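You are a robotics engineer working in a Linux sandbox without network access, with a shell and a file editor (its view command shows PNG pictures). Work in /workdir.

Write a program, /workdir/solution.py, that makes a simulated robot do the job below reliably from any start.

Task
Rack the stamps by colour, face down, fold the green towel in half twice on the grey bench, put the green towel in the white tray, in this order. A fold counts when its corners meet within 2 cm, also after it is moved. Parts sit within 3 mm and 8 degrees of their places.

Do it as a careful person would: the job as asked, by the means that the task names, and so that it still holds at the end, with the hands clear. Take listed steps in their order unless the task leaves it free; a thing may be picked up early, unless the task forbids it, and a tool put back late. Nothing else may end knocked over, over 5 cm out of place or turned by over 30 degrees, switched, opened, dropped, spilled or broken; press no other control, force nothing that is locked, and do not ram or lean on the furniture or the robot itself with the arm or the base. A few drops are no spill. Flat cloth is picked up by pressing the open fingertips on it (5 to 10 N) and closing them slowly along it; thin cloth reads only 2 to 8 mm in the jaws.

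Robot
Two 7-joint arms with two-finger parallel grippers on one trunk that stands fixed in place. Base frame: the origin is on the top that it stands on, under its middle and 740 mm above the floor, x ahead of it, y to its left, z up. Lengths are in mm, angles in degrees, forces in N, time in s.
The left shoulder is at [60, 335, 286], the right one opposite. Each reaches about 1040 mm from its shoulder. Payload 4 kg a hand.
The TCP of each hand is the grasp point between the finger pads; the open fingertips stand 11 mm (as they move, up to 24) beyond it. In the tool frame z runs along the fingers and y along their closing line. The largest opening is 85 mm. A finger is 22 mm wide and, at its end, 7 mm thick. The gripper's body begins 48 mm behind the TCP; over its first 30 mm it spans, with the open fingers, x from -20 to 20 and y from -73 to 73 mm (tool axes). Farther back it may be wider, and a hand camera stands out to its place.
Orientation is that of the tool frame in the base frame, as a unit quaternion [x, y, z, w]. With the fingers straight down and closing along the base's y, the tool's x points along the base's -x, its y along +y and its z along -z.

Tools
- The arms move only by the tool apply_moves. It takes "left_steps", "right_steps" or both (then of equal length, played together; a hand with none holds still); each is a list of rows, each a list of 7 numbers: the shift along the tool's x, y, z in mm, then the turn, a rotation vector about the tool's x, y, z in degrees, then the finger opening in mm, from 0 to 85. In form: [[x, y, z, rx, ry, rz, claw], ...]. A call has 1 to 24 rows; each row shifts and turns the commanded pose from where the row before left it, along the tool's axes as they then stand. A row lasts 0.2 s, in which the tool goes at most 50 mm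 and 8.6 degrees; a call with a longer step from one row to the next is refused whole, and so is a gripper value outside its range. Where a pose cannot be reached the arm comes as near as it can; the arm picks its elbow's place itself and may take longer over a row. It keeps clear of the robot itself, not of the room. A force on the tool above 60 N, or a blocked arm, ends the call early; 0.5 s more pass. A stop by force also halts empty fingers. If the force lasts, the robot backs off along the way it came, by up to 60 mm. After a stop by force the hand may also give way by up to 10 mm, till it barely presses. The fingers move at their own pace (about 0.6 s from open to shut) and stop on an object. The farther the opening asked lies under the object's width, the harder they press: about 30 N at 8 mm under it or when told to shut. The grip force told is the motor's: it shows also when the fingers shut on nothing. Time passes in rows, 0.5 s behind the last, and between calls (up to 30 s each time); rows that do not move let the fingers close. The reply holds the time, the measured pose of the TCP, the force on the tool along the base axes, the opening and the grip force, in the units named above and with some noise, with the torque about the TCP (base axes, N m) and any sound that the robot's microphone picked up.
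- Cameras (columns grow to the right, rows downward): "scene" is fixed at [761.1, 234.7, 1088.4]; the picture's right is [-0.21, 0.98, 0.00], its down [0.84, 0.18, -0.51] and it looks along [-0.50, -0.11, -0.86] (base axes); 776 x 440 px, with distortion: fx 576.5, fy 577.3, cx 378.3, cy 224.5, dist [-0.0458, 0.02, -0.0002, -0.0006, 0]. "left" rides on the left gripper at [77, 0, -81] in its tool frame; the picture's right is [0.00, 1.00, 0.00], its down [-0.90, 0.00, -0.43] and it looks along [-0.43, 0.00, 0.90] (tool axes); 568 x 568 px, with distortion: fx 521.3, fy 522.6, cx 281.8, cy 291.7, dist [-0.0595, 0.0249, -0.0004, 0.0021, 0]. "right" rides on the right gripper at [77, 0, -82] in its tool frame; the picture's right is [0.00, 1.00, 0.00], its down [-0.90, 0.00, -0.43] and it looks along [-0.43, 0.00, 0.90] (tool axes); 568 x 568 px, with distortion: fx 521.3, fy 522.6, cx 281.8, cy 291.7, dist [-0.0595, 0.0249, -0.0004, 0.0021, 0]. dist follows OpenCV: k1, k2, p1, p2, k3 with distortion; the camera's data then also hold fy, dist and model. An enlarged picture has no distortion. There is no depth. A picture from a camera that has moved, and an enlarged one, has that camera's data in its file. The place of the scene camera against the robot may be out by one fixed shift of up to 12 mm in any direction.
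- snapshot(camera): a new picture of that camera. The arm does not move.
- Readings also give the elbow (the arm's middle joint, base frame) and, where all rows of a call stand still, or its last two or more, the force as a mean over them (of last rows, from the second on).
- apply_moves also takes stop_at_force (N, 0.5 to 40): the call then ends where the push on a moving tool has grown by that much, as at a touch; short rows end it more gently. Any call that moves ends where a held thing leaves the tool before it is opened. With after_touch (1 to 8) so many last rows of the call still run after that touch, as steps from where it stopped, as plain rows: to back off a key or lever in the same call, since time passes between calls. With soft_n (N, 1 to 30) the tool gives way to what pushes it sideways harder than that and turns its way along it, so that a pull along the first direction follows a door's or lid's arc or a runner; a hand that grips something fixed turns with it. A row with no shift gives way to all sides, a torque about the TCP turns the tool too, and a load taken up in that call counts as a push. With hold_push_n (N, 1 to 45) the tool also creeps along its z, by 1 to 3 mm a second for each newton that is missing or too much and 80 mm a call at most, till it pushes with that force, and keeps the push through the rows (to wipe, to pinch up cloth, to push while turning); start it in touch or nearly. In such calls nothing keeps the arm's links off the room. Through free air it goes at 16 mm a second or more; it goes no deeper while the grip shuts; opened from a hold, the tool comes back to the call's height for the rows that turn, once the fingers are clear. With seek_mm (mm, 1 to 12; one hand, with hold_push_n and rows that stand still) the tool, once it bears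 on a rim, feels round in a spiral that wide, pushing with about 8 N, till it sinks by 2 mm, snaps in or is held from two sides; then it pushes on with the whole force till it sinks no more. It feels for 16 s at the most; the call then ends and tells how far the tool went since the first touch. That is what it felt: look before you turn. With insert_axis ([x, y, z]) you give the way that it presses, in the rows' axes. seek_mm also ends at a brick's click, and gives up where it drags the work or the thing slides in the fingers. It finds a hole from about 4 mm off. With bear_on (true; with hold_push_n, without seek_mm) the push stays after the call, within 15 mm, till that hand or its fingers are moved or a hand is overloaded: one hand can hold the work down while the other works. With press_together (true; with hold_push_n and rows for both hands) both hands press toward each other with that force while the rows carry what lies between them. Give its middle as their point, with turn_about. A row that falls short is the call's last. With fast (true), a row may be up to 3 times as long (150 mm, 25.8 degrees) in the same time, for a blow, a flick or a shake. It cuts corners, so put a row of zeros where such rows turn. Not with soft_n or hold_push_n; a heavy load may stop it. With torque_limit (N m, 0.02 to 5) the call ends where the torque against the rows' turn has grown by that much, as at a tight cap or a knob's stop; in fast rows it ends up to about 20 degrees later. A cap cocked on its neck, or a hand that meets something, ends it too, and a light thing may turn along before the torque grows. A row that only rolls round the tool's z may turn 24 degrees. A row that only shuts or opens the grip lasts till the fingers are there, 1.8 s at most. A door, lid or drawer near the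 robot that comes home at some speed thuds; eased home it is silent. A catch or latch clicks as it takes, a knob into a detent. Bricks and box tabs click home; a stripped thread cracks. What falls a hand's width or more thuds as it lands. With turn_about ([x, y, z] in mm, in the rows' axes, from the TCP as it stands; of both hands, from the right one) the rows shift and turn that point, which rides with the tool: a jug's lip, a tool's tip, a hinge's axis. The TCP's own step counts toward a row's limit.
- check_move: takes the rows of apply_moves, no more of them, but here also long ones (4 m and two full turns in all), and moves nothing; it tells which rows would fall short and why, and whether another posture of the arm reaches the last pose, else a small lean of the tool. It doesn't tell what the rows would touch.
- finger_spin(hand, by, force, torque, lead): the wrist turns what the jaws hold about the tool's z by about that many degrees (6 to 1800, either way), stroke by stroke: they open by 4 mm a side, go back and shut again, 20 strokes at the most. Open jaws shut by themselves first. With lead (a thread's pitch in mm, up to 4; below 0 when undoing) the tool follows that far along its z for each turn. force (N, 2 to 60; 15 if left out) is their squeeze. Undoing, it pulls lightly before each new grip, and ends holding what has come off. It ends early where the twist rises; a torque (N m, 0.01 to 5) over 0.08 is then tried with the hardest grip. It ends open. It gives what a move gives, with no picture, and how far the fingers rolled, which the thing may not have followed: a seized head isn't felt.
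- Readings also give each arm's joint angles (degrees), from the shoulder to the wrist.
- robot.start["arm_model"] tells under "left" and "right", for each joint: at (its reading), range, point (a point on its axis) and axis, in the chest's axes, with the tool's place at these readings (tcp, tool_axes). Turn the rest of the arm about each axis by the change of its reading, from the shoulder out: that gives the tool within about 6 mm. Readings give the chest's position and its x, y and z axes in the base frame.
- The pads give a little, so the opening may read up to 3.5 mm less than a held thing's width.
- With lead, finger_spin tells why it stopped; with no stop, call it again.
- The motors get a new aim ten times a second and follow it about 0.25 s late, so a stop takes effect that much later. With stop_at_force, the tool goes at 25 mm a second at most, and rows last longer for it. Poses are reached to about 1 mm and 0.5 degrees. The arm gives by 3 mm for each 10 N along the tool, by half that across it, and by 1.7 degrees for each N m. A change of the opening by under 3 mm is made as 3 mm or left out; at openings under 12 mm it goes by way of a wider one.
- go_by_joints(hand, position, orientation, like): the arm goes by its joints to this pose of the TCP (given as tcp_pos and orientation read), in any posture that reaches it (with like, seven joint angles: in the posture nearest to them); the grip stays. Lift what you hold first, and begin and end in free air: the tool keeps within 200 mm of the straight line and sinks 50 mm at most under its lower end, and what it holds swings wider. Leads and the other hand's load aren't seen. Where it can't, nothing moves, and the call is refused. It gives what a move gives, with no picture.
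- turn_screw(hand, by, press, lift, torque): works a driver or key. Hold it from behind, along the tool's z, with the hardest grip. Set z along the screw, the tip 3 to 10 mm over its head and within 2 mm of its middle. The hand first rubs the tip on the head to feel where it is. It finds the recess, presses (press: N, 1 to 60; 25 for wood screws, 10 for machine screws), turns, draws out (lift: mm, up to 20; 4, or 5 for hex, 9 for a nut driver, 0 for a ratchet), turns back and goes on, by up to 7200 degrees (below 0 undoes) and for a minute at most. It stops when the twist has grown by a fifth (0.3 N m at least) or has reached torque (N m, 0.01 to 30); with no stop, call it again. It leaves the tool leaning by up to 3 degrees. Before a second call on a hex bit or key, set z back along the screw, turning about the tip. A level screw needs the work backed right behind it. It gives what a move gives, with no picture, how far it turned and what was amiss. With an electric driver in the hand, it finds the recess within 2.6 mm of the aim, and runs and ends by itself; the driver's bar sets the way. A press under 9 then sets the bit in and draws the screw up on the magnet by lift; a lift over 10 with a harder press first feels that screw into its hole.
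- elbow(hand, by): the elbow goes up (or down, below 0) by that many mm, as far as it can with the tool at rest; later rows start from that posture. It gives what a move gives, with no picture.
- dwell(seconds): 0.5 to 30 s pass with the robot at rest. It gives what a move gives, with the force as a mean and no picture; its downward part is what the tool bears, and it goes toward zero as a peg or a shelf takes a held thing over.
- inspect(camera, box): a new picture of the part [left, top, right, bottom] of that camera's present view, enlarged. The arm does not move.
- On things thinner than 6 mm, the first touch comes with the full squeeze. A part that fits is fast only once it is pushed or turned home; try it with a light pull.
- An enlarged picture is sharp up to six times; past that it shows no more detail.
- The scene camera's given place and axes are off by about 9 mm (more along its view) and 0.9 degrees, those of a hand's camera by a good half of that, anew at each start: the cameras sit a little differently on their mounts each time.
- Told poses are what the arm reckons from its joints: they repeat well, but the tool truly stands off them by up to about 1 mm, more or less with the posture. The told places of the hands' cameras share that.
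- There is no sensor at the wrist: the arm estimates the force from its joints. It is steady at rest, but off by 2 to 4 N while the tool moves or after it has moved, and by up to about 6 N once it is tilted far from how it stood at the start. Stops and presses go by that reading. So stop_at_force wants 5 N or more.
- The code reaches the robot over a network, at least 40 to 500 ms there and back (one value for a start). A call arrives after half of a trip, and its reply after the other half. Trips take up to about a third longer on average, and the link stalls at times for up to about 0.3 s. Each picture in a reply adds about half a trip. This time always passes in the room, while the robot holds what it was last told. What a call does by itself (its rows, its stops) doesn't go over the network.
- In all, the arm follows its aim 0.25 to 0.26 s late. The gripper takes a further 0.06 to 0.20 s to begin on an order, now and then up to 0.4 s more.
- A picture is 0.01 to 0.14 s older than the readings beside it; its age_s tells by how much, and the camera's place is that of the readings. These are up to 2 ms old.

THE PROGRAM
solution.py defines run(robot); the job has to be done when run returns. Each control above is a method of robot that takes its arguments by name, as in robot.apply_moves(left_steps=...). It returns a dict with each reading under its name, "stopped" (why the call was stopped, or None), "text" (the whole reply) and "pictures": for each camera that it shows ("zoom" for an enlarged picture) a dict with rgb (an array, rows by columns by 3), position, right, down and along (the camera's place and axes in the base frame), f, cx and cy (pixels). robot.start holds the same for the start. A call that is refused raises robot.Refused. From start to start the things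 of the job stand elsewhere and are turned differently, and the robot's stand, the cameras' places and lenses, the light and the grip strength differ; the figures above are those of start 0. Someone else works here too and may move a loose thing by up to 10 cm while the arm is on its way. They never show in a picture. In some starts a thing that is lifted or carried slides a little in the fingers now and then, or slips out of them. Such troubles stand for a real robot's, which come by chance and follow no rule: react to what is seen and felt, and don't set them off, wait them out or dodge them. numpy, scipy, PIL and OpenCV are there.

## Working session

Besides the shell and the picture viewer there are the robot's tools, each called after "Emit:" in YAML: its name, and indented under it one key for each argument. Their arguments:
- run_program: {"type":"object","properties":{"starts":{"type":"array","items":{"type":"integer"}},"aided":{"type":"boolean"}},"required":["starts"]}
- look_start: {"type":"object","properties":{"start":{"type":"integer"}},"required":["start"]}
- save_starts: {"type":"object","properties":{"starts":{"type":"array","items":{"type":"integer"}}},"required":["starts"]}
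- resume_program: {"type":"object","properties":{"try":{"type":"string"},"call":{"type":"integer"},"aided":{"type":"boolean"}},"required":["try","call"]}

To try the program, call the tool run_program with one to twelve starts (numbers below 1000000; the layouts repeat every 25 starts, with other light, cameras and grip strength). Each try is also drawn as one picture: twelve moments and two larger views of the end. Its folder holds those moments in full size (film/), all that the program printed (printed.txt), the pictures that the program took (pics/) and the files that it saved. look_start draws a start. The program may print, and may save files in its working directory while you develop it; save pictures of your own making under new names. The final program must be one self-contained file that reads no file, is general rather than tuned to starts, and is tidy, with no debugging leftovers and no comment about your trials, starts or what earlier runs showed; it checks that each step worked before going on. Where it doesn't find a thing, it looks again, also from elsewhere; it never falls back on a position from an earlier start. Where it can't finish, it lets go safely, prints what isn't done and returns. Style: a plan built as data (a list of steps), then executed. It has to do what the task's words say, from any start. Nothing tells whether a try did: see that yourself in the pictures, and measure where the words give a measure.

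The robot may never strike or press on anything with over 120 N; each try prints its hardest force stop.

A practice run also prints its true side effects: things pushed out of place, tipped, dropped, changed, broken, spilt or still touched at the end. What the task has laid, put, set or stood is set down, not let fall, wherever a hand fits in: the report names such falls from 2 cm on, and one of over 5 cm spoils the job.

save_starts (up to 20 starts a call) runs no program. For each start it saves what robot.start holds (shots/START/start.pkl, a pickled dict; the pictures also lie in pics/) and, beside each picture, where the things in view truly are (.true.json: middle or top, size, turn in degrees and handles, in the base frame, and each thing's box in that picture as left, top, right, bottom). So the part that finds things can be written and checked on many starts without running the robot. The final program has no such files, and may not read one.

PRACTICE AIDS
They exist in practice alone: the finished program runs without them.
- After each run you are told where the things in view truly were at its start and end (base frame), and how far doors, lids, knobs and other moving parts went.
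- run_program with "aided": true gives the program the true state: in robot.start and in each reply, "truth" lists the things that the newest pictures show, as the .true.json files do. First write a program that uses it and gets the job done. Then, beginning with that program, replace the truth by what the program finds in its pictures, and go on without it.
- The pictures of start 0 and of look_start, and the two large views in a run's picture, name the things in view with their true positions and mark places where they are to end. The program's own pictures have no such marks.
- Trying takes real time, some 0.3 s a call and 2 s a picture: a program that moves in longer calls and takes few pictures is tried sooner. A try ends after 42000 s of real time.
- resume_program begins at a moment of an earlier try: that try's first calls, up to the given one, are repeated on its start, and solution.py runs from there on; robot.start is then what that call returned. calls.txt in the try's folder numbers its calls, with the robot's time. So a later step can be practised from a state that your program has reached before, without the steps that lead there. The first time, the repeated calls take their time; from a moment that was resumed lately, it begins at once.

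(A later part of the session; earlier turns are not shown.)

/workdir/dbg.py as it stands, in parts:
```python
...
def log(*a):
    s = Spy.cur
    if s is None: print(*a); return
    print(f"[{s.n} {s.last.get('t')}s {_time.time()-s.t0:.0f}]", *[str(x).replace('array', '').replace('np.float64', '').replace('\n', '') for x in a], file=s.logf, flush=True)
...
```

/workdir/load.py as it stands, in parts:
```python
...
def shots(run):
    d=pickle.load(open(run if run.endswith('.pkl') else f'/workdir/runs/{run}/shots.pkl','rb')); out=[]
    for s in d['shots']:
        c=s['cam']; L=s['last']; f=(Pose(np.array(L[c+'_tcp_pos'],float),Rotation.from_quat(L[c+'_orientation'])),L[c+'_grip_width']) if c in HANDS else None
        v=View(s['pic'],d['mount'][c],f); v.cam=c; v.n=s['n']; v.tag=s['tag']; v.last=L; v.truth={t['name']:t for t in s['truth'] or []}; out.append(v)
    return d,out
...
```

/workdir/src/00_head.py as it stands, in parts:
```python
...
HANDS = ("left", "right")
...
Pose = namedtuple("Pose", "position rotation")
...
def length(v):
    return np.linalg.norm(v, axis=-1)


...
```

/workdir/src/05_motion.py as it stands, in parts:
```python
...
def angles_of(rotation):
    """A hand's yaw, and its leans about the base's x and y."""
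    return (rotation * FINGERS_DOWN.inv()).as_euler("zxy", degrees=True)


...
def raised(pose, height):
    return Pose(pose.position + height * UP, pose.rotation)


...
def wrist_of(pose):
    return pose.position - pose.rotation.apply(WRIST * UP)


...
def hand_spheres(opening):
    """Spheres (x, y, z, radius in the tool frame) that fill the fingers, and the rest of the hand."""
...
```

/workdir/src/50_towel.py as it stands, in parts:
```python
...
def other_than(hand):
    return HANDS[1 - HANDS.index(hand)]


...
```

```bash
cd /workdir && cat src/30_stamps.py
```

```text
# ---------------------------------------------------------------- racking the stamps

STAMP_OPENING, STAMP_RELEASE = 36.0, 29.0
GRIP_DEPTH = 20.0
CARRY_HEIGHT = 80.0
NUDGES = [0 * UP] + [reach * towards(turn + third) for reach, turn in ((0.8, 0), (1.2, 60)) for third in (0, 120, 240)]
PAD_MIDDLE, CLOSING_LINE = np.array([0.0, 0.0, 17.0]), np.array([0.0, 1.0, 0.0])

# A stamp in the hand: its face's centre and its axis in the tool frame,
# and by how many rows the camera showed its landmarks off their places when it was taken.
Hold = namedtuple("Hold", "face axis bias")


def landmarks(hold):
    """The centre of a held stamp's back and the front of its die's edge, in the tool frame."""
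    front = np.cross(hold.axis, CLOSING_LINE)
    return hold.face + [STAMP_HEIGHT * hold.axis, DIE_HEIGHT * hold.axis + STAMP_RADIUS * front]


def slipped(hold, shift, slide, tilt):
    """The hold after the stamp has moved across and along itself, and turned between the pads."""
    turn = Rotation.from_rotvec(tilt * CLOSING_LINE, degrees=True)
    face = hold.face + shift * np.cross(hold.axis, CLOSING_LINE) - slide * hold.axis
    return hold._replace(face=PAD_MIDDLE + turn.apply(face - PAD_MIDDLE), axis=turn.apply(hold.axis))


def grip_on_top(top, yaw, pitch):
    """The pose in which the fingers reach GRIP_DEPTH down the sides of an upright stamp."""
    rotation = attitude(yaw, pitch)
    lean = np.radians(abs(pitch))
    pad = np.asarray(top, float) + UP * (11 * (np.cos(lean) + np.sin(lean)) - GRIP_DEPTH)
    return Pose(pad - rotation.apply(UP * (tip_reach(2 * STAMP_RADIUS) - 11)), rotation)


class StampWork:
    """Puts each stamp into the hole of its colour. The left arm reaches all of them clear of the wall."""

    def __init__(self, arms):
        self.arms, self.hand = arms, "left"
        self.holes = np.zeros((0, 3))
        self.shades = np.zeros((0, 3))
        self.tints = {}
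        self.petals = {}
        self.loose = {}
        self.racked = set()
        self.spots = []
        self.hold = None
        self.tops = np.zeros((0, 3))

    def name(self, stamp):
        return colour_name(self.shades[stamp]) + " stamp"

    def make_room(self):
        """Parks the right arm high up and brings the left one over the stamps."""
        self.arms.swing("right", Pose(np.array([610.0, -180.0, 615.0]), attitude(-75, 0, 50)))
        self.arms.swing("left", looking_at([300, -80, STAMP_HEIGHT], 330, 75))

    def view_from(self, pose, opening=WIDE):
        self.arms.travel(self.hand, pose, opening)
        return self.arms.look(self.hand)

    def overview(self, distance=330):
        """Pictures from above of the stretch of bench beside the wall."""
        for x, y in ((220, -100), (220, -265), (340, -290), (340, -110), (340, 70), (240, 70)):
            yield self.arms.look_down(self.hand, [x, y, STAMP_HEIGHT], distance)

    def find_rack(self):
        """Finds the holes and their colours, and from views of them the camera's mounting error."""
        self.make_room()
        for view in itertools.chain(self.overview(), self.overview(260)):
            rings = find_rings(view)
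            if len(rings) >= 3:
                break
        else:
            raise Trouble("the rack is not to be seen")
        for distance in (330, 270):
            view = self.view_from(looking_at((rings.min(0) + rings.max(0)) / 2, distance, 90, 20))
            rings = find_rings(view)
            if len(rings) < 3:
                raise Trouble("the rack is not to be seen from above")
        views = [view] + [self.view_from(looking_at(rings.mean(0), 215, yaw, pitch))
                          for yaw, pitch in ((30, 10), (90, 0), (150, 10), (220, -5))]
        for _ in range(2):
            sightings = [(number, length(rings - ring).argmin(), view.pixels(ring))
                         for number, view in enumerate(views) for ring in find_rings(view)
                         if length(rings - ring).min() < 20]
            mount, rings = calibrate(views, sightings, rings, free=True)
        if len(sightings) < 3 * len(rings) or np.abs(rings[:, 2] - RACK_HEIGHT).max() > 3:
            raise Trouble("the views of the rack do not agree")
        self.arms.mount[self.hand], self.holes = mount, rings
        self.arms.grey[self.hand] = bench_grey(views[0])
        self.shades = np.median([[tint(np.median(view.sample(circle_points(ring, [RING_MIDDLE]))[:, 0], 0), grey)
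                                  for ring in rings] for view, grey in zip(views, map(bench_grey, views))], 0)
        log("mount", mount, "holes", rings.mean(0), [self.name(i) for i in range(len(rings))])

    def top_height(self):
        return STAMP_HEIGHT + self.holes[:, 2].mean() - RACK_HEIGHT

    def survey(self):
        """Finds the stamps. Each has a flower of its own, and is paired with a hole by its colour."""
        places = {}
        for distance in (330, 270):
            for view in self.overview(distance):
                grey = bench_grey(view)
                for centre, petals, colour in find_stamp_tops(view, seen_grid(view, self.top_height(), 0.5)):
                    self.tints.setdefault(petals, []).append(tint(colour, grey))
                    places.setdefault(petals, []).append(centre)
            if len(places) >= len(self.holes):
                break
        if not places:
            raise Trouble("no stamp is to be seen")
        flowers = list(self.tints)
        unlike = length(np.array([np.median(self.tints[petals], 0) for petals in flowers])[:, None] - self.shades)
        self.petals = {stamp: flowers[flower] for flower, stamp in zip(*optimize.linear_sum_assignment(unlike ** 2))}
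        tops = {stamp: np.median(places[petals], 0) for stamp, petals in self.petals.items() if petals in places}
        self.racked = {stamp for stamp, top in tops.items() if length((self.holes[stamp] - top)[:2]) < 12}
        self.loose = {stamp: top for stamp, top in tops.items() if length((self.holes - top)[:, :2]).min() > 25}
        log("survey", {self.name(k)[:-6]: (v, len(places.get(v, ()))) for k, v in self.petals.items()}, len(self.loose), len(self.racked))

    def posts(self, without):
        others = [(*top[:2], STAMP_RADIUS, STAMP_HEIGHT) for stamp, top in self.loose.items() if stamp != without]
        racked = [(*self.holes[stamp][:2], STAMP_RADIUS, STAMP_HEIGHT + 8) for stamp in self.racked]
        return fixed_posts(self.hand) + others + racked

    def merit(self, pose, opening, posts):
        """How roomy and easy a pose and the way straight up from it are."""
        ends = (pose, raised(pose, CARRY_HEIGHT))
        gap = min(clearance(end, opening, posts) for end in ends)
        return min(gap, 10) + min(gap, 3) * 4 + min(10, *(ease(self.hand, end) for end in ends))

    def choose_grip(self, stamp):
        """The pitch of the hand, and its yaw at the stamp and at the hole, that leave it most room."""
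        posts, choices = self.posts(stamp), []
        seat = at_height(self.holes[stamp], STAMP_HEIGHT)
        for pitch in (0, 10, -10, 20, -20, 30, -30):
            def best(top, opening):
                return max((self.merit(grip_on_top(top, yaw, pitch), opening, posts) - abs(yaw - 135) / 200, yaw)
                           for yaw in range(-30, 270, 15))
            (take, take_yaw), (put, put_yaw) = best(self.loose[stamp], STAMP_OPENING), best(seat, STAMP_RELEASE)
            choices.append((take + put - abs(pitch) / 10, pitch, take_yaw, put_yaw))
        log("grip", max(choices))
        return max(choices)[1:]

    def check_grip(self):
        if abs(self.arms.opening(self.hand) - 2 * STAMP_RADIUS) > 4:
            self.hold = None
            raise Trouble("the stamp is not in the fingers")

    def sight(self, view, stamp):
        """The rows of a picture in which the held stamp's landmarks are seen."""
        position, rotation = self.arms.pose(self.hand)
        face, axis = position + rotation.apply(self.hold.face), rotation.apply(self.hold.axis)
        back = find_shaded_flower(view, face + STAMP_HEIGHT * axis, self.petals[stamp], 9)
        edge = find_die_edge(view, face, axis, np.cross(axis, rotation.apply(CLOSING_LINE)))
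        return view.pixels([back, edge])[:, 1]

    def expect(self, view, hold):
        """The rows of a picture in which a hold has its landmarks."""
        position, rotation = self.arms.pose(self.hand)
        return view.pixels(position + rotation.apply(landmarks(hold)))[:, 1] + hold.bias

    def note_slip(self, view, stamp, slide):
        """Corrects the hold by what a picture shows; slide is how far the stamp may well have slid along itself."""
        seen = self.sight(view, stamp)
        change = np.abs(seen - self.expect(view, self.hold))
        credible = (np.abs(self.hold.bias) < 15) & (change < 45)
        log("sight", seen - self.expect(view, self.hold), (thing(self.name(stamp)[:-6] + " clay") or {}).get("tilt"))

        def misfit(slip):
            return np.r_[credible * (seen - self.expect(view, slipped(self.hold, *slip))), slip / (1, slide, sway)]

        sway = 15 if credible.all() else 2
        if (credible * change).max() > 2:
            log("slipped", optimize.least_squares(misfit, np.zeros(3)).x)
            self.hold = slipped(self.hold, *optimize.least_squares(misfit, np.zeros(3)).x)

    def grasp(self, pose, face, axis):
        """Comes down to a pose and grips the stamp that has this face and axis."""
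        arms, hand = self.arms, self.hand
        arms.move({hand: raised(pose, GRIP_DEPTH + 6)}, 20, {hand: STAMP_OPENING})
        if arms.push({hand: pose}, 5, stop_at_force=8):
            raise Trouble("the fingers met something beside the stamp")
        arms.set_grip({hand: 0}, 3)
        arms.pause()
        position, rotation = arms.pose(hand)
        self.hold = Hold(rotation.inv().apply(face - position), rotation.inv().apply(axis), np.zeros(2))
        self.check_grip()

    def standing(self, place, rotation):
        """The pose, turned least from a rotation, in which the held stamp stands upright on a place."""
        axis = rotation.apply(self.hold.axis)
        upright = Rotation.from_rotvec(unit(np.cross(axis, UP)) * np.arccos(min(axis[2], 1))) * rotation
        return Pose(place - upright.apply(self.hold.face), upright)

    def insert(self, stamp, rotation):
        """Lowers the held stamp into its hole, aiming by a picture of both. If it meets the rim, it tries close by."""
        arms, hand, hole = self.arms, self.hand, self.holes[stamp]
        aim, axis = hole, self.hold.axis

        def over_hole(height):
            return self.standing(aim + height * UP, rotation)

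        for touches, nudge in enumerate(NUDGES):
            arms.move({hand: over_hole(40)}, 15)
            view = arms.look(hand)
            self.check_grip()
            self.note_slip(view, stamp, 0.3 if touches else 6)
            if self.hold.axis @ axis < np.cos(np.radians(12)):
                break
            ring, _, share = fit_circle(view, hole, RING_RADIUS)
            aim = (ring if share > 0.5 else hole) + nudge
            log("aim", (ring - hole)[:2], round(share, 2))
            arms.move({hand: over_hole(20)}, 15)
            if not arms.push({hand: over_hole(3)}, 4, stop_at_force=7):
                arms.settle(hand, over_hole(3))
                arms.follow({hand: [over_hole(height) for height in np.r_[2:-3:-1, -3:-RACK_HEIGHT:-2.5]]},
                            stop_at_force=7)
            depth = over_hole(0).position[2] - arms.pose(hand).position[2]
            log("down", arms.pose(hand).position - over_hole(0).position)
            if depth >= HOLE_DEPTH / 2:
                return
            if depth < -1:
                self.hold = self.hold._replace(face=self.hold.face + depth * self.hold.axis)
        raise Trouble(f"the {self.name(stamp)} does not go into its hole")

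    def rack(self, stamp):
        arms, hand = self.arms, self.hand
        log("==", self.name(stamp))
        pitch, yaw, put_yaw = self.choose_grip(stamp)
        view = self.view_from(grip_on_top(self.loose[stamp] + CARRY_HEIGHT * UP, yaw, pitch), STAMP_OPENING + 14)
        flowers = find_flowers(view, Grid(self.loose[stamp] - 15, self.loose[stamp] + 15, self.top_height(), 0.4))
        top = next((centre for centre, petals, _ in flowers if petals == self.petals[stamp]), None)
        if top is None:
            raise Trouble(f"the {self.name(stamp)} is no longer where it was")
        self.grasp(grip_on_top(top, yaw, pitch), top - STAMP_HEIGHT * UP, UP)
        view = arms.look(hand)
        self.hold = self.hold._replace(bias=self.sight(view, stamp) - self.expect(view, self.hold))
        log("gripped", arms.opening(hand), self.hold.face, self.hold.bias)
        self.rise()
        del self.loose[stamp]
        arms.travel(hand, self.standing(at_height(self.holes[stamp], CARRY_HEIGHT), attitude(put_yaw, pitch)), 0, 25)
        self.insert(stamp, attitude(put_yaw, pitch))
        self.release()
        self.racked.add(stamp)

    def rise(self):
        """Takes the hand straight up, to where it carries a stamp over the others."""
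        height = CARRY_HEIGHT + STAMP_HEIGHT - self.arms.pose(self.hand).position[2]
        if height > 5:
            self.arms.move({self.hand: self.arms.shifted(self.hand, height * UP)}, 20)

    def release(self):
        self.arms.set_grip({self.hand: max(STAMP_RELEASE, self.arms.grip[self.hand])})
        self.hold = None
        self.rise()

    def put_down(self):
        """Sets the held stamp on a free spot: on its face if the grip allows it, else ready for a slanted grip."""
        arms, hand = self.arms, self.hand
        rotation, taken = arms.pose(hand).rotation, np.array([*self.holes, *self.loose.values(), *self.spots])[:, :2]
        spots = [at_height(self.holes.mean(0) + (x, y, 0), 0) for x in (150, 190, 230) for y in range(40, -121, -40)]
        spot = max(spots, key=lambda spot: min(length(taken - spot[:2]).min(), 80))
        self.spots.append(spot)
        if self.hold.axis[2] < -0.6:
            poses = [self.standing(spot, turned(rotation, turn)) for turn in sorted(range(-180, 180, 20), key=abs)]
        else:
            course = heading(rotation.apply(self.hold.axis))
            poses = [Pose(spot + STAMP_RADIUS * UP - lying.apply(self.hold.face), lying)
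                     for lying in (turned(rotation, way - course) for way in (45, 30, 55))]
        pose = max(poses, key=lambda pose: self.merit(pose, STAMP_OPENING, self.posts(None)))
        arms.travel(hand, raised(pose, CARRY_HEIGHT), 0, 25)
        arms.push({hand: raised(pose, -10)}, 3, stop_at_force=7)
        log("put down", arms.pose(hand).position - pose.position, angles_of(pose.rotation))
        if arms.pose(hand).position[2] > pose.position[2] + 15:
            raise Trouble("something is in the way of the stamp")
        self.release()

    def let_go(self):
        """Sets down a stamp that is still in the hand, and raises the hand."""
        if self.hold and self.arms.opening(self.hand) > STAMP_RADIUS:
            self.rise()
            self.put_down()
        else:
            self.release()

    def find_fallen(self, stamp):
        """How plainly a stamp is seen lying on the bench, its centre, and the way from its face to its back."""
        shade = self.shades[stamp]
        near = max((find_lying_stamp(view, seen_grid(view, STAMP_RADIUS, 2.0), shade, self.holes)
                    for view in self.overview()), key=lambda outline: outline[0])[1]
        view = self.arms.look_down(self.hand, near, 260)
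        return find_lying_stamp(view, Grid(near - 50, near + 50, STAMP_RADIUS, 1.0), shade, self.holes)

    def raise_fallen(self):
        """Stands up stamps that lie on the bench. That takes a slanted grip; without room for it, they move first."""
        arms, hand = self.arms, self.hand
        for stamp in set(range(len(self.holes))) - self.racked:
            for _ in range(3):
                plainness, centre, course = self.find_fallen(stamp)
                log("lying", self.name(stamp), plainness, centre, course, thing(self.name(stamp)[:-6] + " clay"))
                if plainness < 0:
                    break
                top, axis = centre + STAMP_RADIUS * UP, towards(course)
                grips = [grip_on_top(top, course + turn, pitch)
                         for turn, pitch in ((0, 48), *itertools.product((0, 180), (0, 20, -20)))]
                pose = max(grips, key=lambda pose: self.merit(pose, STAMP_OPENING, self.posts(stamp)))
                arms.travel(hand, raised(pose, CARRY_HEIGHT), STAMP_OPENING)
                self.grasp(pose, centre - STAMP_HEIGHT / 2 * axis, axis)
                self.let_go()
                if pose is grips[0]:
                    break

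    def rack_all(self):
        self.let_go()
        self.survey()
        for stamp in sorted(self.loose, key=lambda stamp: length(self.loose[stamp] - self.holes.mean(0))):
            self.rack(stamp)

    def rack_grid(self):
        """A raster through the backs of the racked stamps."""
        level = self.holes[:, 2].mean() + STAMP_HEIGHT - HOLE_DEPTH
        return Grid(self.holes.min(0) - 35, self.holes.max(0) + 35, level, 0.5)

    def check_rack(self):
        """Makes sure that each hole has its own stamp in it, back up."""
        tops = {}
        for distance, yaw, pitch in ((270, 90, 20), (220, 120, 15), (240, 60, 15)):
            view = self.view_from(looking_at(self.holes.mean(0), distance, yaw, pitch))
            for centre, petals, _ in find_flowers(view, self.rack_grid()):
                apart = length(self.holes[:, :2] - centre[:2])
                if apart.min() < 4 and self.petals.get(apart.argmin()) == petals:
                    tops.setdefault(apart.argmin(), centre)
            if len(tops) == len(self.holes):
                break
        self.tops, self.racked = np.array(list(tops.values())), set(tops)
        missing = [self.name(stamp) for stamp in range(len(self.holes)) if stamp not in tops]
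        if missing:
            raise Trouble("not in the rack: " + ", ".join(missing))
        self.arms.posts = [(x, y, 0.75 * RACK_PITCH, z) for x, y, z in self.tops]

    def hand_over(self):
        """Brings the right hand in, and finds its camera's mounting error from the racked stamps."""
        arms, middle = self.arms, self.tops.mean(0)
        arms.rest("left")
        arms.swing("right", looking_at(middle + (90, 0, 0), 330, 0, 35, -12))
        views = []
        for station in ((300, 0, 35, -12), (175, 0, 25, -20), (175, -30, 45, -15)):
            arms.move({"right": looking_at(middle, *station)})
            views.append(arms.look("right"))
        sightings = [(number, length(self.tops - centre).argmin(), view.pixels(centre))
                     for number, view in enumerate(views) for centre, *_ in find_flowers(view, self.rack_grid())]
        if len(sightings) < 2 * len(self.tops):
            raise Trouble("the right hand's camera does not see the racked stamps")
        arms.mount["right"], _ = calibrate(views, sightings, self.tops, free=False)
        arms.grey["right"] = bench_grey(views[0])
        arms.rest("right")
```

```bash
cd /workdir && python3 - <<'E'
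import glob,re,numpy as np
R=[]
for f in sorted(glob.glob('runs/04[05]*/log.txt')):
    L=open(f).read().split('\n')
    for k,l in enumerate(L):
        if '  level' in l:
            v=[np.array(x.split(),float) for x in re.findall(r'\[([-\d. e]+)\]',l)]
            R.append((v[1][2],f[5:17],l[:8],v[0].round(1),v[1],L[k-1][:100] if v[1][2]>4 else ''))
R.sort(key=lambda r:r[0]); print(len(R),np.percentile([r[0] for r in R],[0,5,50,95]))
for r in R[-8:]: print(r)
E
grep -h "lean\|triangle" runs/045*/log.txt | cut -c1-110 | head -40
```

```text
173 [-3.8  -1.94  0.7   2.94]
(np.float64(3.0), '045_start166', '[331 594', array([-0.1,  0.1,  0.4]), array([0.3, 0.9, 3. ]), '')
(np.float64(3.2), '040_start125', '[433 719', array([ 0.2, -0.2, -0.1]), array([-0.1,  1.2,  3.2]), '')
(np.float64(3.3), '040_start125', '[523 910', array([ 0.2,  0. , -0.1]), array([-1.2, -1.2,  3.3]), '')
(np.float64(3.3), '045_start163', '[358 578', array([-0. , -0.1,  0.2]), array([ 0.8, -2.3,  3.3]), '')
(np.float64(3.6), '040_start125', '[487 826', array([ 0.2, -0.2,  0.1]), array([-0.6,  1. ,  3.6]), '')
(np.float64(3.7), '040_start134', '[660 118', array([-0.5, -0.2, -0. ]), array([ 2.7, -0.2,  3.7]), '')
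(np.float64(3.9), '040_start134', '[338 513', array([-0.1,  0.1, -0.1]), array([0.8, 0.4, 3.9]), '')
(np.float64(4.4), '040_start125', '[680 126', array([ 0.1,  0. , -0.2]), array([-0.7, -0.8,  4.4]), '[678 1263.9s 2814] pinch right [425. 100.   0.] -141.3736080009714 100.96789589749841 14.81243735329')
[317 517.0s 801] triangle right [421. -22.   0.] 230.08205807431753 T[[228,-155,24],[420,-21,10],[214,310,7],[
[317 517.0s 801]   lean [192, 110, 39, 114, 32, -33, 58, 4, -51]
[398 672.1s 1303] triangle left [405. 167.   0.] 223.6688439279009 T[[218,306,30],[405,168,1],[233,-170,15],[3
[398 672.1s 1303]   lean [184, 239, 270, 144, 165, 180, -1, -21, -52]
[487 841.4s 1728] triangle right [427. -13.   0.] 239.65685952542393 T[[195,301,4],[288,177,1],[235,-167,36],[
[487 841.4s 1728]   lean [202, 127, 52, 130, 47, -21, 66, 15, -43]
[359 628.5s 941] triangle left [392. 186.   0.] 203.80543767972893 T[[393,186,1],[198,259,1],[404,-5,1],[236,-
[359 628.5s 941]   lean [162, 217, 270, 118, 138, 175, -26, -26, -75]
[348 575.0s 851] triangle left [423. 144.   0.] 251.9200212098322 T[[424,146,1],[217,305,35],[418,5,1],[233,-1
[348 575.0s 851]   lean [214, 268, 270, 173, 172, 180, 9, -21, -41]
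[359 628.5s 923] triangle left [391.  95.   0.] 258.94636800730933 T[[244,-160,3],[337,-23,12],[214,311,22],[3
[359 628.5s 923]   lean [251, 270, 270, 195, 172, 181, 7, -22, -62]
[482 901.3s 1652] triangle left [400. 173.   0.] 216.82587360410602 T[[214,298,16],[399,175,1],[224,-157,3],[1
[482 901.3s 1652]   lean [177, 233, 270, 136, 157, 180, -10, -22, -51]
[572 1103.4s 2246] triangle right [436.  -4.   0.] 251.6215010342694 T[[200,316,1],[401,168,1],[228,-167,19],[
[572 1103.4s 2246]   lean [214, 145, 73, 151, 74, 8, 87, 54, -5]
[386 569.7s 843] triangle right [436.  17.   0.] 263.7125957022482 T[[223,-171,14],[437,18,1],[203,306,4],[358
[386 569.7s 843]   lean [233, 183, 113, 196, 115, 43, 111, 83, 17]
[342 494.6s 767] triangle right [428.  -5.   0.] 244.01381865363822 T[[231,-156,32],[429,-5,1],[195,307,2],[38
[342 494.6s 767]   lean [209, 154, 83, 158, 83, 20, 104, 63, 4]
[469 740.1s 1451] triangle left [410. 103.   0.] 268.665555922202 T[[249,-161,1],[321,107,11],[224,304,15],[41
[469 740.1s 1451]   lean [249, 270, 270, 190, 166, 175, 1, -28, -76]
[624 1043.8s 2326] triangle left [404. 154.   0.] 230.94668675445845 T[[243,-137,27],[377,41,1],[212,302,22],[
[624 1043.8s 2326]   lean [197, 253, 270, 152, 172, 180, 4, -22, -42]
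[699 1191.1s 2821] triangle right [424.   1.   0.] 244.67040592908447 T[[226,-145,19],[425,1,1],[199,310,14],[
[699 1191.1s 2821]   lean [214, 155, 76, 157, 76, 6, 91, 46, -16]
[785 1356.4s 3313] triangle left [355. 173.   0.] 180.02155212900524 T[[213,288,24],[355,174,1],[235,-163,29],
[785 1356.4s 3313]   lean [167, 225, 270, 105, 132, 174, -48, -36, -64]
[905 1588.9s 3985] triangle right [418.  23.   0.] 252.84490203171603 T[[233,-156,33],[418,26,11],[166,304,8],
[905 1588.9s 3985]   lean [232, 179, 97, 180, 94, 17, 94, 52, -18]
[378 614.6s 891] triangle right [419.  -4.   0.] 235.30321065696847 T[[235,-168,22],[418,-4,2],[210,287,22],[3
[378 614.6s 891]   lean [205, 154, 78, 155, 75, 7, 97, 42, -19]
[371 687.2s 1076] triangle left [437. 147.   0.] 262.14736488786514 T[[376,-35,1],[240,-133,1],[438,147,3],[21
[371 687.2s 1076]   lean [218, 270, 270, 178, 170, 177, 7, -24, -59]
[350 604.0s 842] triangle left [447. 165.   0.] 261.8550774477405 T[[448,166,2],[216,295,1],[342,-47,1],[231,-
[350 604.0s 842]   lean [209, 258, 270, 176, 172, 180, 9, -22, -54]
[376 546.2s 821] triangle left [432. 147.   0.] 256.0059769864436 T[[433,148,1],[217,303,31],[415,0,1],[223,-1
[376 546.2s 821]   lean [214, 267, 270, 180, 177, 184, 15, -17, -35]
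[453 697.5s 1265] triangle left [430. 154.   0.] 252.07393327464342 T[[211,307,15],[431,154,2],[225,-170,12],[
[453 697.5s 1265]   lean [208, 261, 270, 170, 172, 180, 9, -22, -59]
```

```bash
cd /workdir && python3 - <<'E'
import glob,re,numpy as np
for f in sorted(glob.glob('runs/04[67]*/log.txt')):
    L=open(f).read().split('\n')
    for k,l in enumerate(L):
        if '  level' in l:
            v=[np.array(x.split(),float) for x in re.findall(r'\[([-\d. e]+)\]',l)]
            if np.linalg.norm(v[1])>6: print(f); print('\n'.join(x[:170] for x in L[k-5:k+3]))
E
```

```text
runs/047_start159/log.txt
[1237 2292.0s 4167] pinch left [431. -62.   0.] 161.63920733929996 99.18536053486918 343.584532330999 0 T[[149,132,2],[211,149,1],[432,-61,1],[233,-146,33]]
[1239 2297.4s 4181]   level [0.42 0.52 0.14] [0.7 1.1 5.1] [-0.25, 0.5, 0.18]
[1240 2301.8s 4196]   shut [ 1.14  0.65 -0.09] [ 1.4  2.7 12.2] [ 0.98 -1.53  5.51] 0.0
[1245 2309.9s 4219] elbow left [39.3, 35.1, -15.3]
[1248 2312.5s 4228] pinch left [431. -62.   0.] 163.04758067925 98.93071262592214 343.584532330999 0 T[[149,132,2],[211,149,1],[432,-62,1],[233,-146,33]]
[1250 2318.0s 4242]   level [1.04 0.78 0.02] [0.1 1.6 8.2] [-0.46, 0.54, 0.19]
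[1251 2323.7s 4260]   shut [0.91 0.68 0.14] [ 1.8  1.6 12.8] [ 0.04 -2.2   8.  ] 0.0
[1251 2323.7s 4260]   [joints] left [11.9, 78.2, -82.1, 90.5, 77.3, 81.4, 95.9]
runs/047_start159/log.txt
[1251 2323.7s 4260]   [joints] left [11.9, 78.2, -82.1, 90.5, 77.3, 81.4, 95.9]
[1253 2326.1s 4267]   [joints] left [13.1, 75.7, -83.3, 90.3, 76.3, 84.2, 94.6]
[1254 2327.1s 4269]   [joints] left [13.1, 74.5, -83.9, 89.9, 75.1, 85.0, 95.0]
[1256 2332.9s 4283] elbow left [39.2, 35.0, -16.6]
[1259 2335.5s 4291] pinch left [431. -63.   0.] 161.33445861249277 98.16676889908105 343.584532330999 0 T[[149,132,2],[211,149,1],[432,-62,1],[233,-146,33]]
[1261 2340.9s 4307]   level [0.92 0.79 0.61] [-1.7  0.6  9.5] [-0.39, 0.31, 0.17]
[1262 2346.6s 4326]   shut [ 0.78  0.58 -0.09] [ 1.   3.4 12.5] [-0.22 -1.81 10.  ] 0.0
[1266 2351.7s 4340] TROUBLE take the towel by a short side the fingers raise no fold in the towel
```

```bash
cd /workdir && cat > t_hh.py <<'E'
exec(open('/workdir/load.py').read())
def gap(a,b):
    A=hand_spheres(46)[1]; B=hand_spheres(0)[1]; P=a.position+a.rotation.apply(A[:,:3]); Q=b.position+b.rotation.apply(B[:,:3])
    D=length(P[:,None]-Q)-A[:,3,None]-B[:,3]; i=np.unravel_index(D.argmin(),D.shape); return round(D.min()),A[i[0],:3],B[i[1],:3]
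for run in ['047_start159','045_start149','045_start161']:
    d=pickle.load(open(f'runs/{run}/shots.pkl','rb')); step=0
    for l in open(f'runs/{run}/log.txt'):
        m=re.search(r'STEP (\d+)',l)
        if m: step=int(m.group(1))
        m=re.match(r'\[(\d+) .*\] pinch (\w+)',l)
        if m and step==7:
            n,h=int(m.group(1)),m.group(2); L=[s for s in d['shots'] if s['n']<=n][-1]['last']; o=other_than(h)
            p={c:Pose(np.array(L[c+'_tcp_pos'],float),Rotation.from_quat(L[c+'_orientation'])) for c in HANDS}; a=raised(p[h],-130)
            print(run[-3:],n,h,round(length(wrist_of(a)-wrist_of(p[o]))),gap(a,p[o]),angles_of(a.rotation).round(),angles_of(p[o].rotation).round())
E
python3 t_hh.py | head -40
```

```text
159 595 right 208 (43, array([  60.,   30., -165.]), array([ 84.,   0., -94.])) [31.  0. -0.] [ 90. -20.  25.]
159 926 right 227 (64, array([  60.,   30., -165.]), array([  60.,  -30., -165.])) [10. -0. -0.] [ 90. -10.  25.]
159 936 right 227 (65, array([  60.,   30., -165.]), array([  60.,  -30., -165.])) [10. -0.  0.] [ 90. -10.  25.]
159 1226 left 98 (-34, array([   0. ,    0. , -309.5]), array([   0. ,    0. , -309.5])) [-16.  -0.   0.] [-90.  -0.  25.]
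159 1237 left 97 (-35, array([   0. ,    0. , -309.5]), array([   0. ,    0. , -309.5])) [-16.   0.   0.] [-90.   0.  25.]
159 1248 left 95 (-37, array([   0. ,    0. , -309.5]), array([   0. ,    0. , -309.5])) [-17.   0.  -0.] [-90.   0.  25.]
159 1259 left 96 (-36, array([   0. ,    0. , -309.5]), array([   0. ,    0. , -309.5])) [-16.  -0.  -0.] [-90.   0.  25.]
159 1333 right 253 (54, array([  60.,   30., -165.]), array([ 84.,   0., -94.])) [15. -0. -0.] [ 90. -20.  25.]
159 1343 right 254 (56, array([  60.,   30., -165.]), array([ 84.,   0., -94.])) [14. -0.  0.] [ 90. -20.  25.]
159 1668 right 223 (11, array([  60.,   30., -165.]), array([ 84.,   0., -94.])) [7. 0. 0.] [ 90. -20.  25.]
159 1678 right 226 (15, array([  60.,   30., -165.]), array([ 84.,   0., -94.])) [7. 0. 0.] [ 90. -20.  25.]
149 321 left 131 (-1, array([   0. ,    0. , -309.5]), array([   0. ,    0. , -309.5])) [-17.   0.  -0.] [-90.  -0.  25.]
149 402 right 243 (48, array([  60.,   30., -165.]), array([ 84.,   0., -94.])) [22. -0.  0.] [ 90. -20.  25.]
149 412 right 241 (46, array([  60.,   30., -165.]), array([ 84.,   0., -94.])) [22. -0. -0.] [ 90. -20.  25.]
149 491 left 149 (12, array([  60.,  -30., -165.]), array([  60.,   30., -165.])) [-8. -0. -0.] [-90.  -0.  25.]
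161 346 left 143 (5, array([  60.,  -30., -165.]), array([  60.,   30., -165.])) [-8.  0.  0.] [-90.  -0.  25.]
161 473 right 242 (68, array([  60.,   30., -165.]), array([ 84.,   0., -94.])) [3. 0. 0.] [ 90. -10.  25.]
161 484 right 242 (69, array([  60.,   30., -165.]), array([ 84.,   0., -94.])) [3. 0. 0.] [ 90. -10.  25.]
161 628 right 247 (39, array([  60.,   30., -165.]), array([ 84.,   0., -94.])) [ 5.  0. -0.] [ 90. -19.  25.]
161 703 left 151 (17, array([  60.,  -30., -165.]), array([  60.,   30., -165.])) [-11.   0.   0.] [-90.  -0.  25.]
161 789 right 233 (32, array([   0.,    0., -120.]), array([ 84.,   0., -94.])) [23.  0. -0.] [ 90. -20.  25.]
161 909 left 169 (31, array([  60.,  -30., -165.]), array([  60.,   30., -165.])) [-5. -0. -0.] [-90.  -0.  25.]
161 919 left 170 (31, array([  60.,  -30., -165.]), array([  60.,   30., -165.])) [-5.  0.  0.] [-90.  -0.  25.]
```

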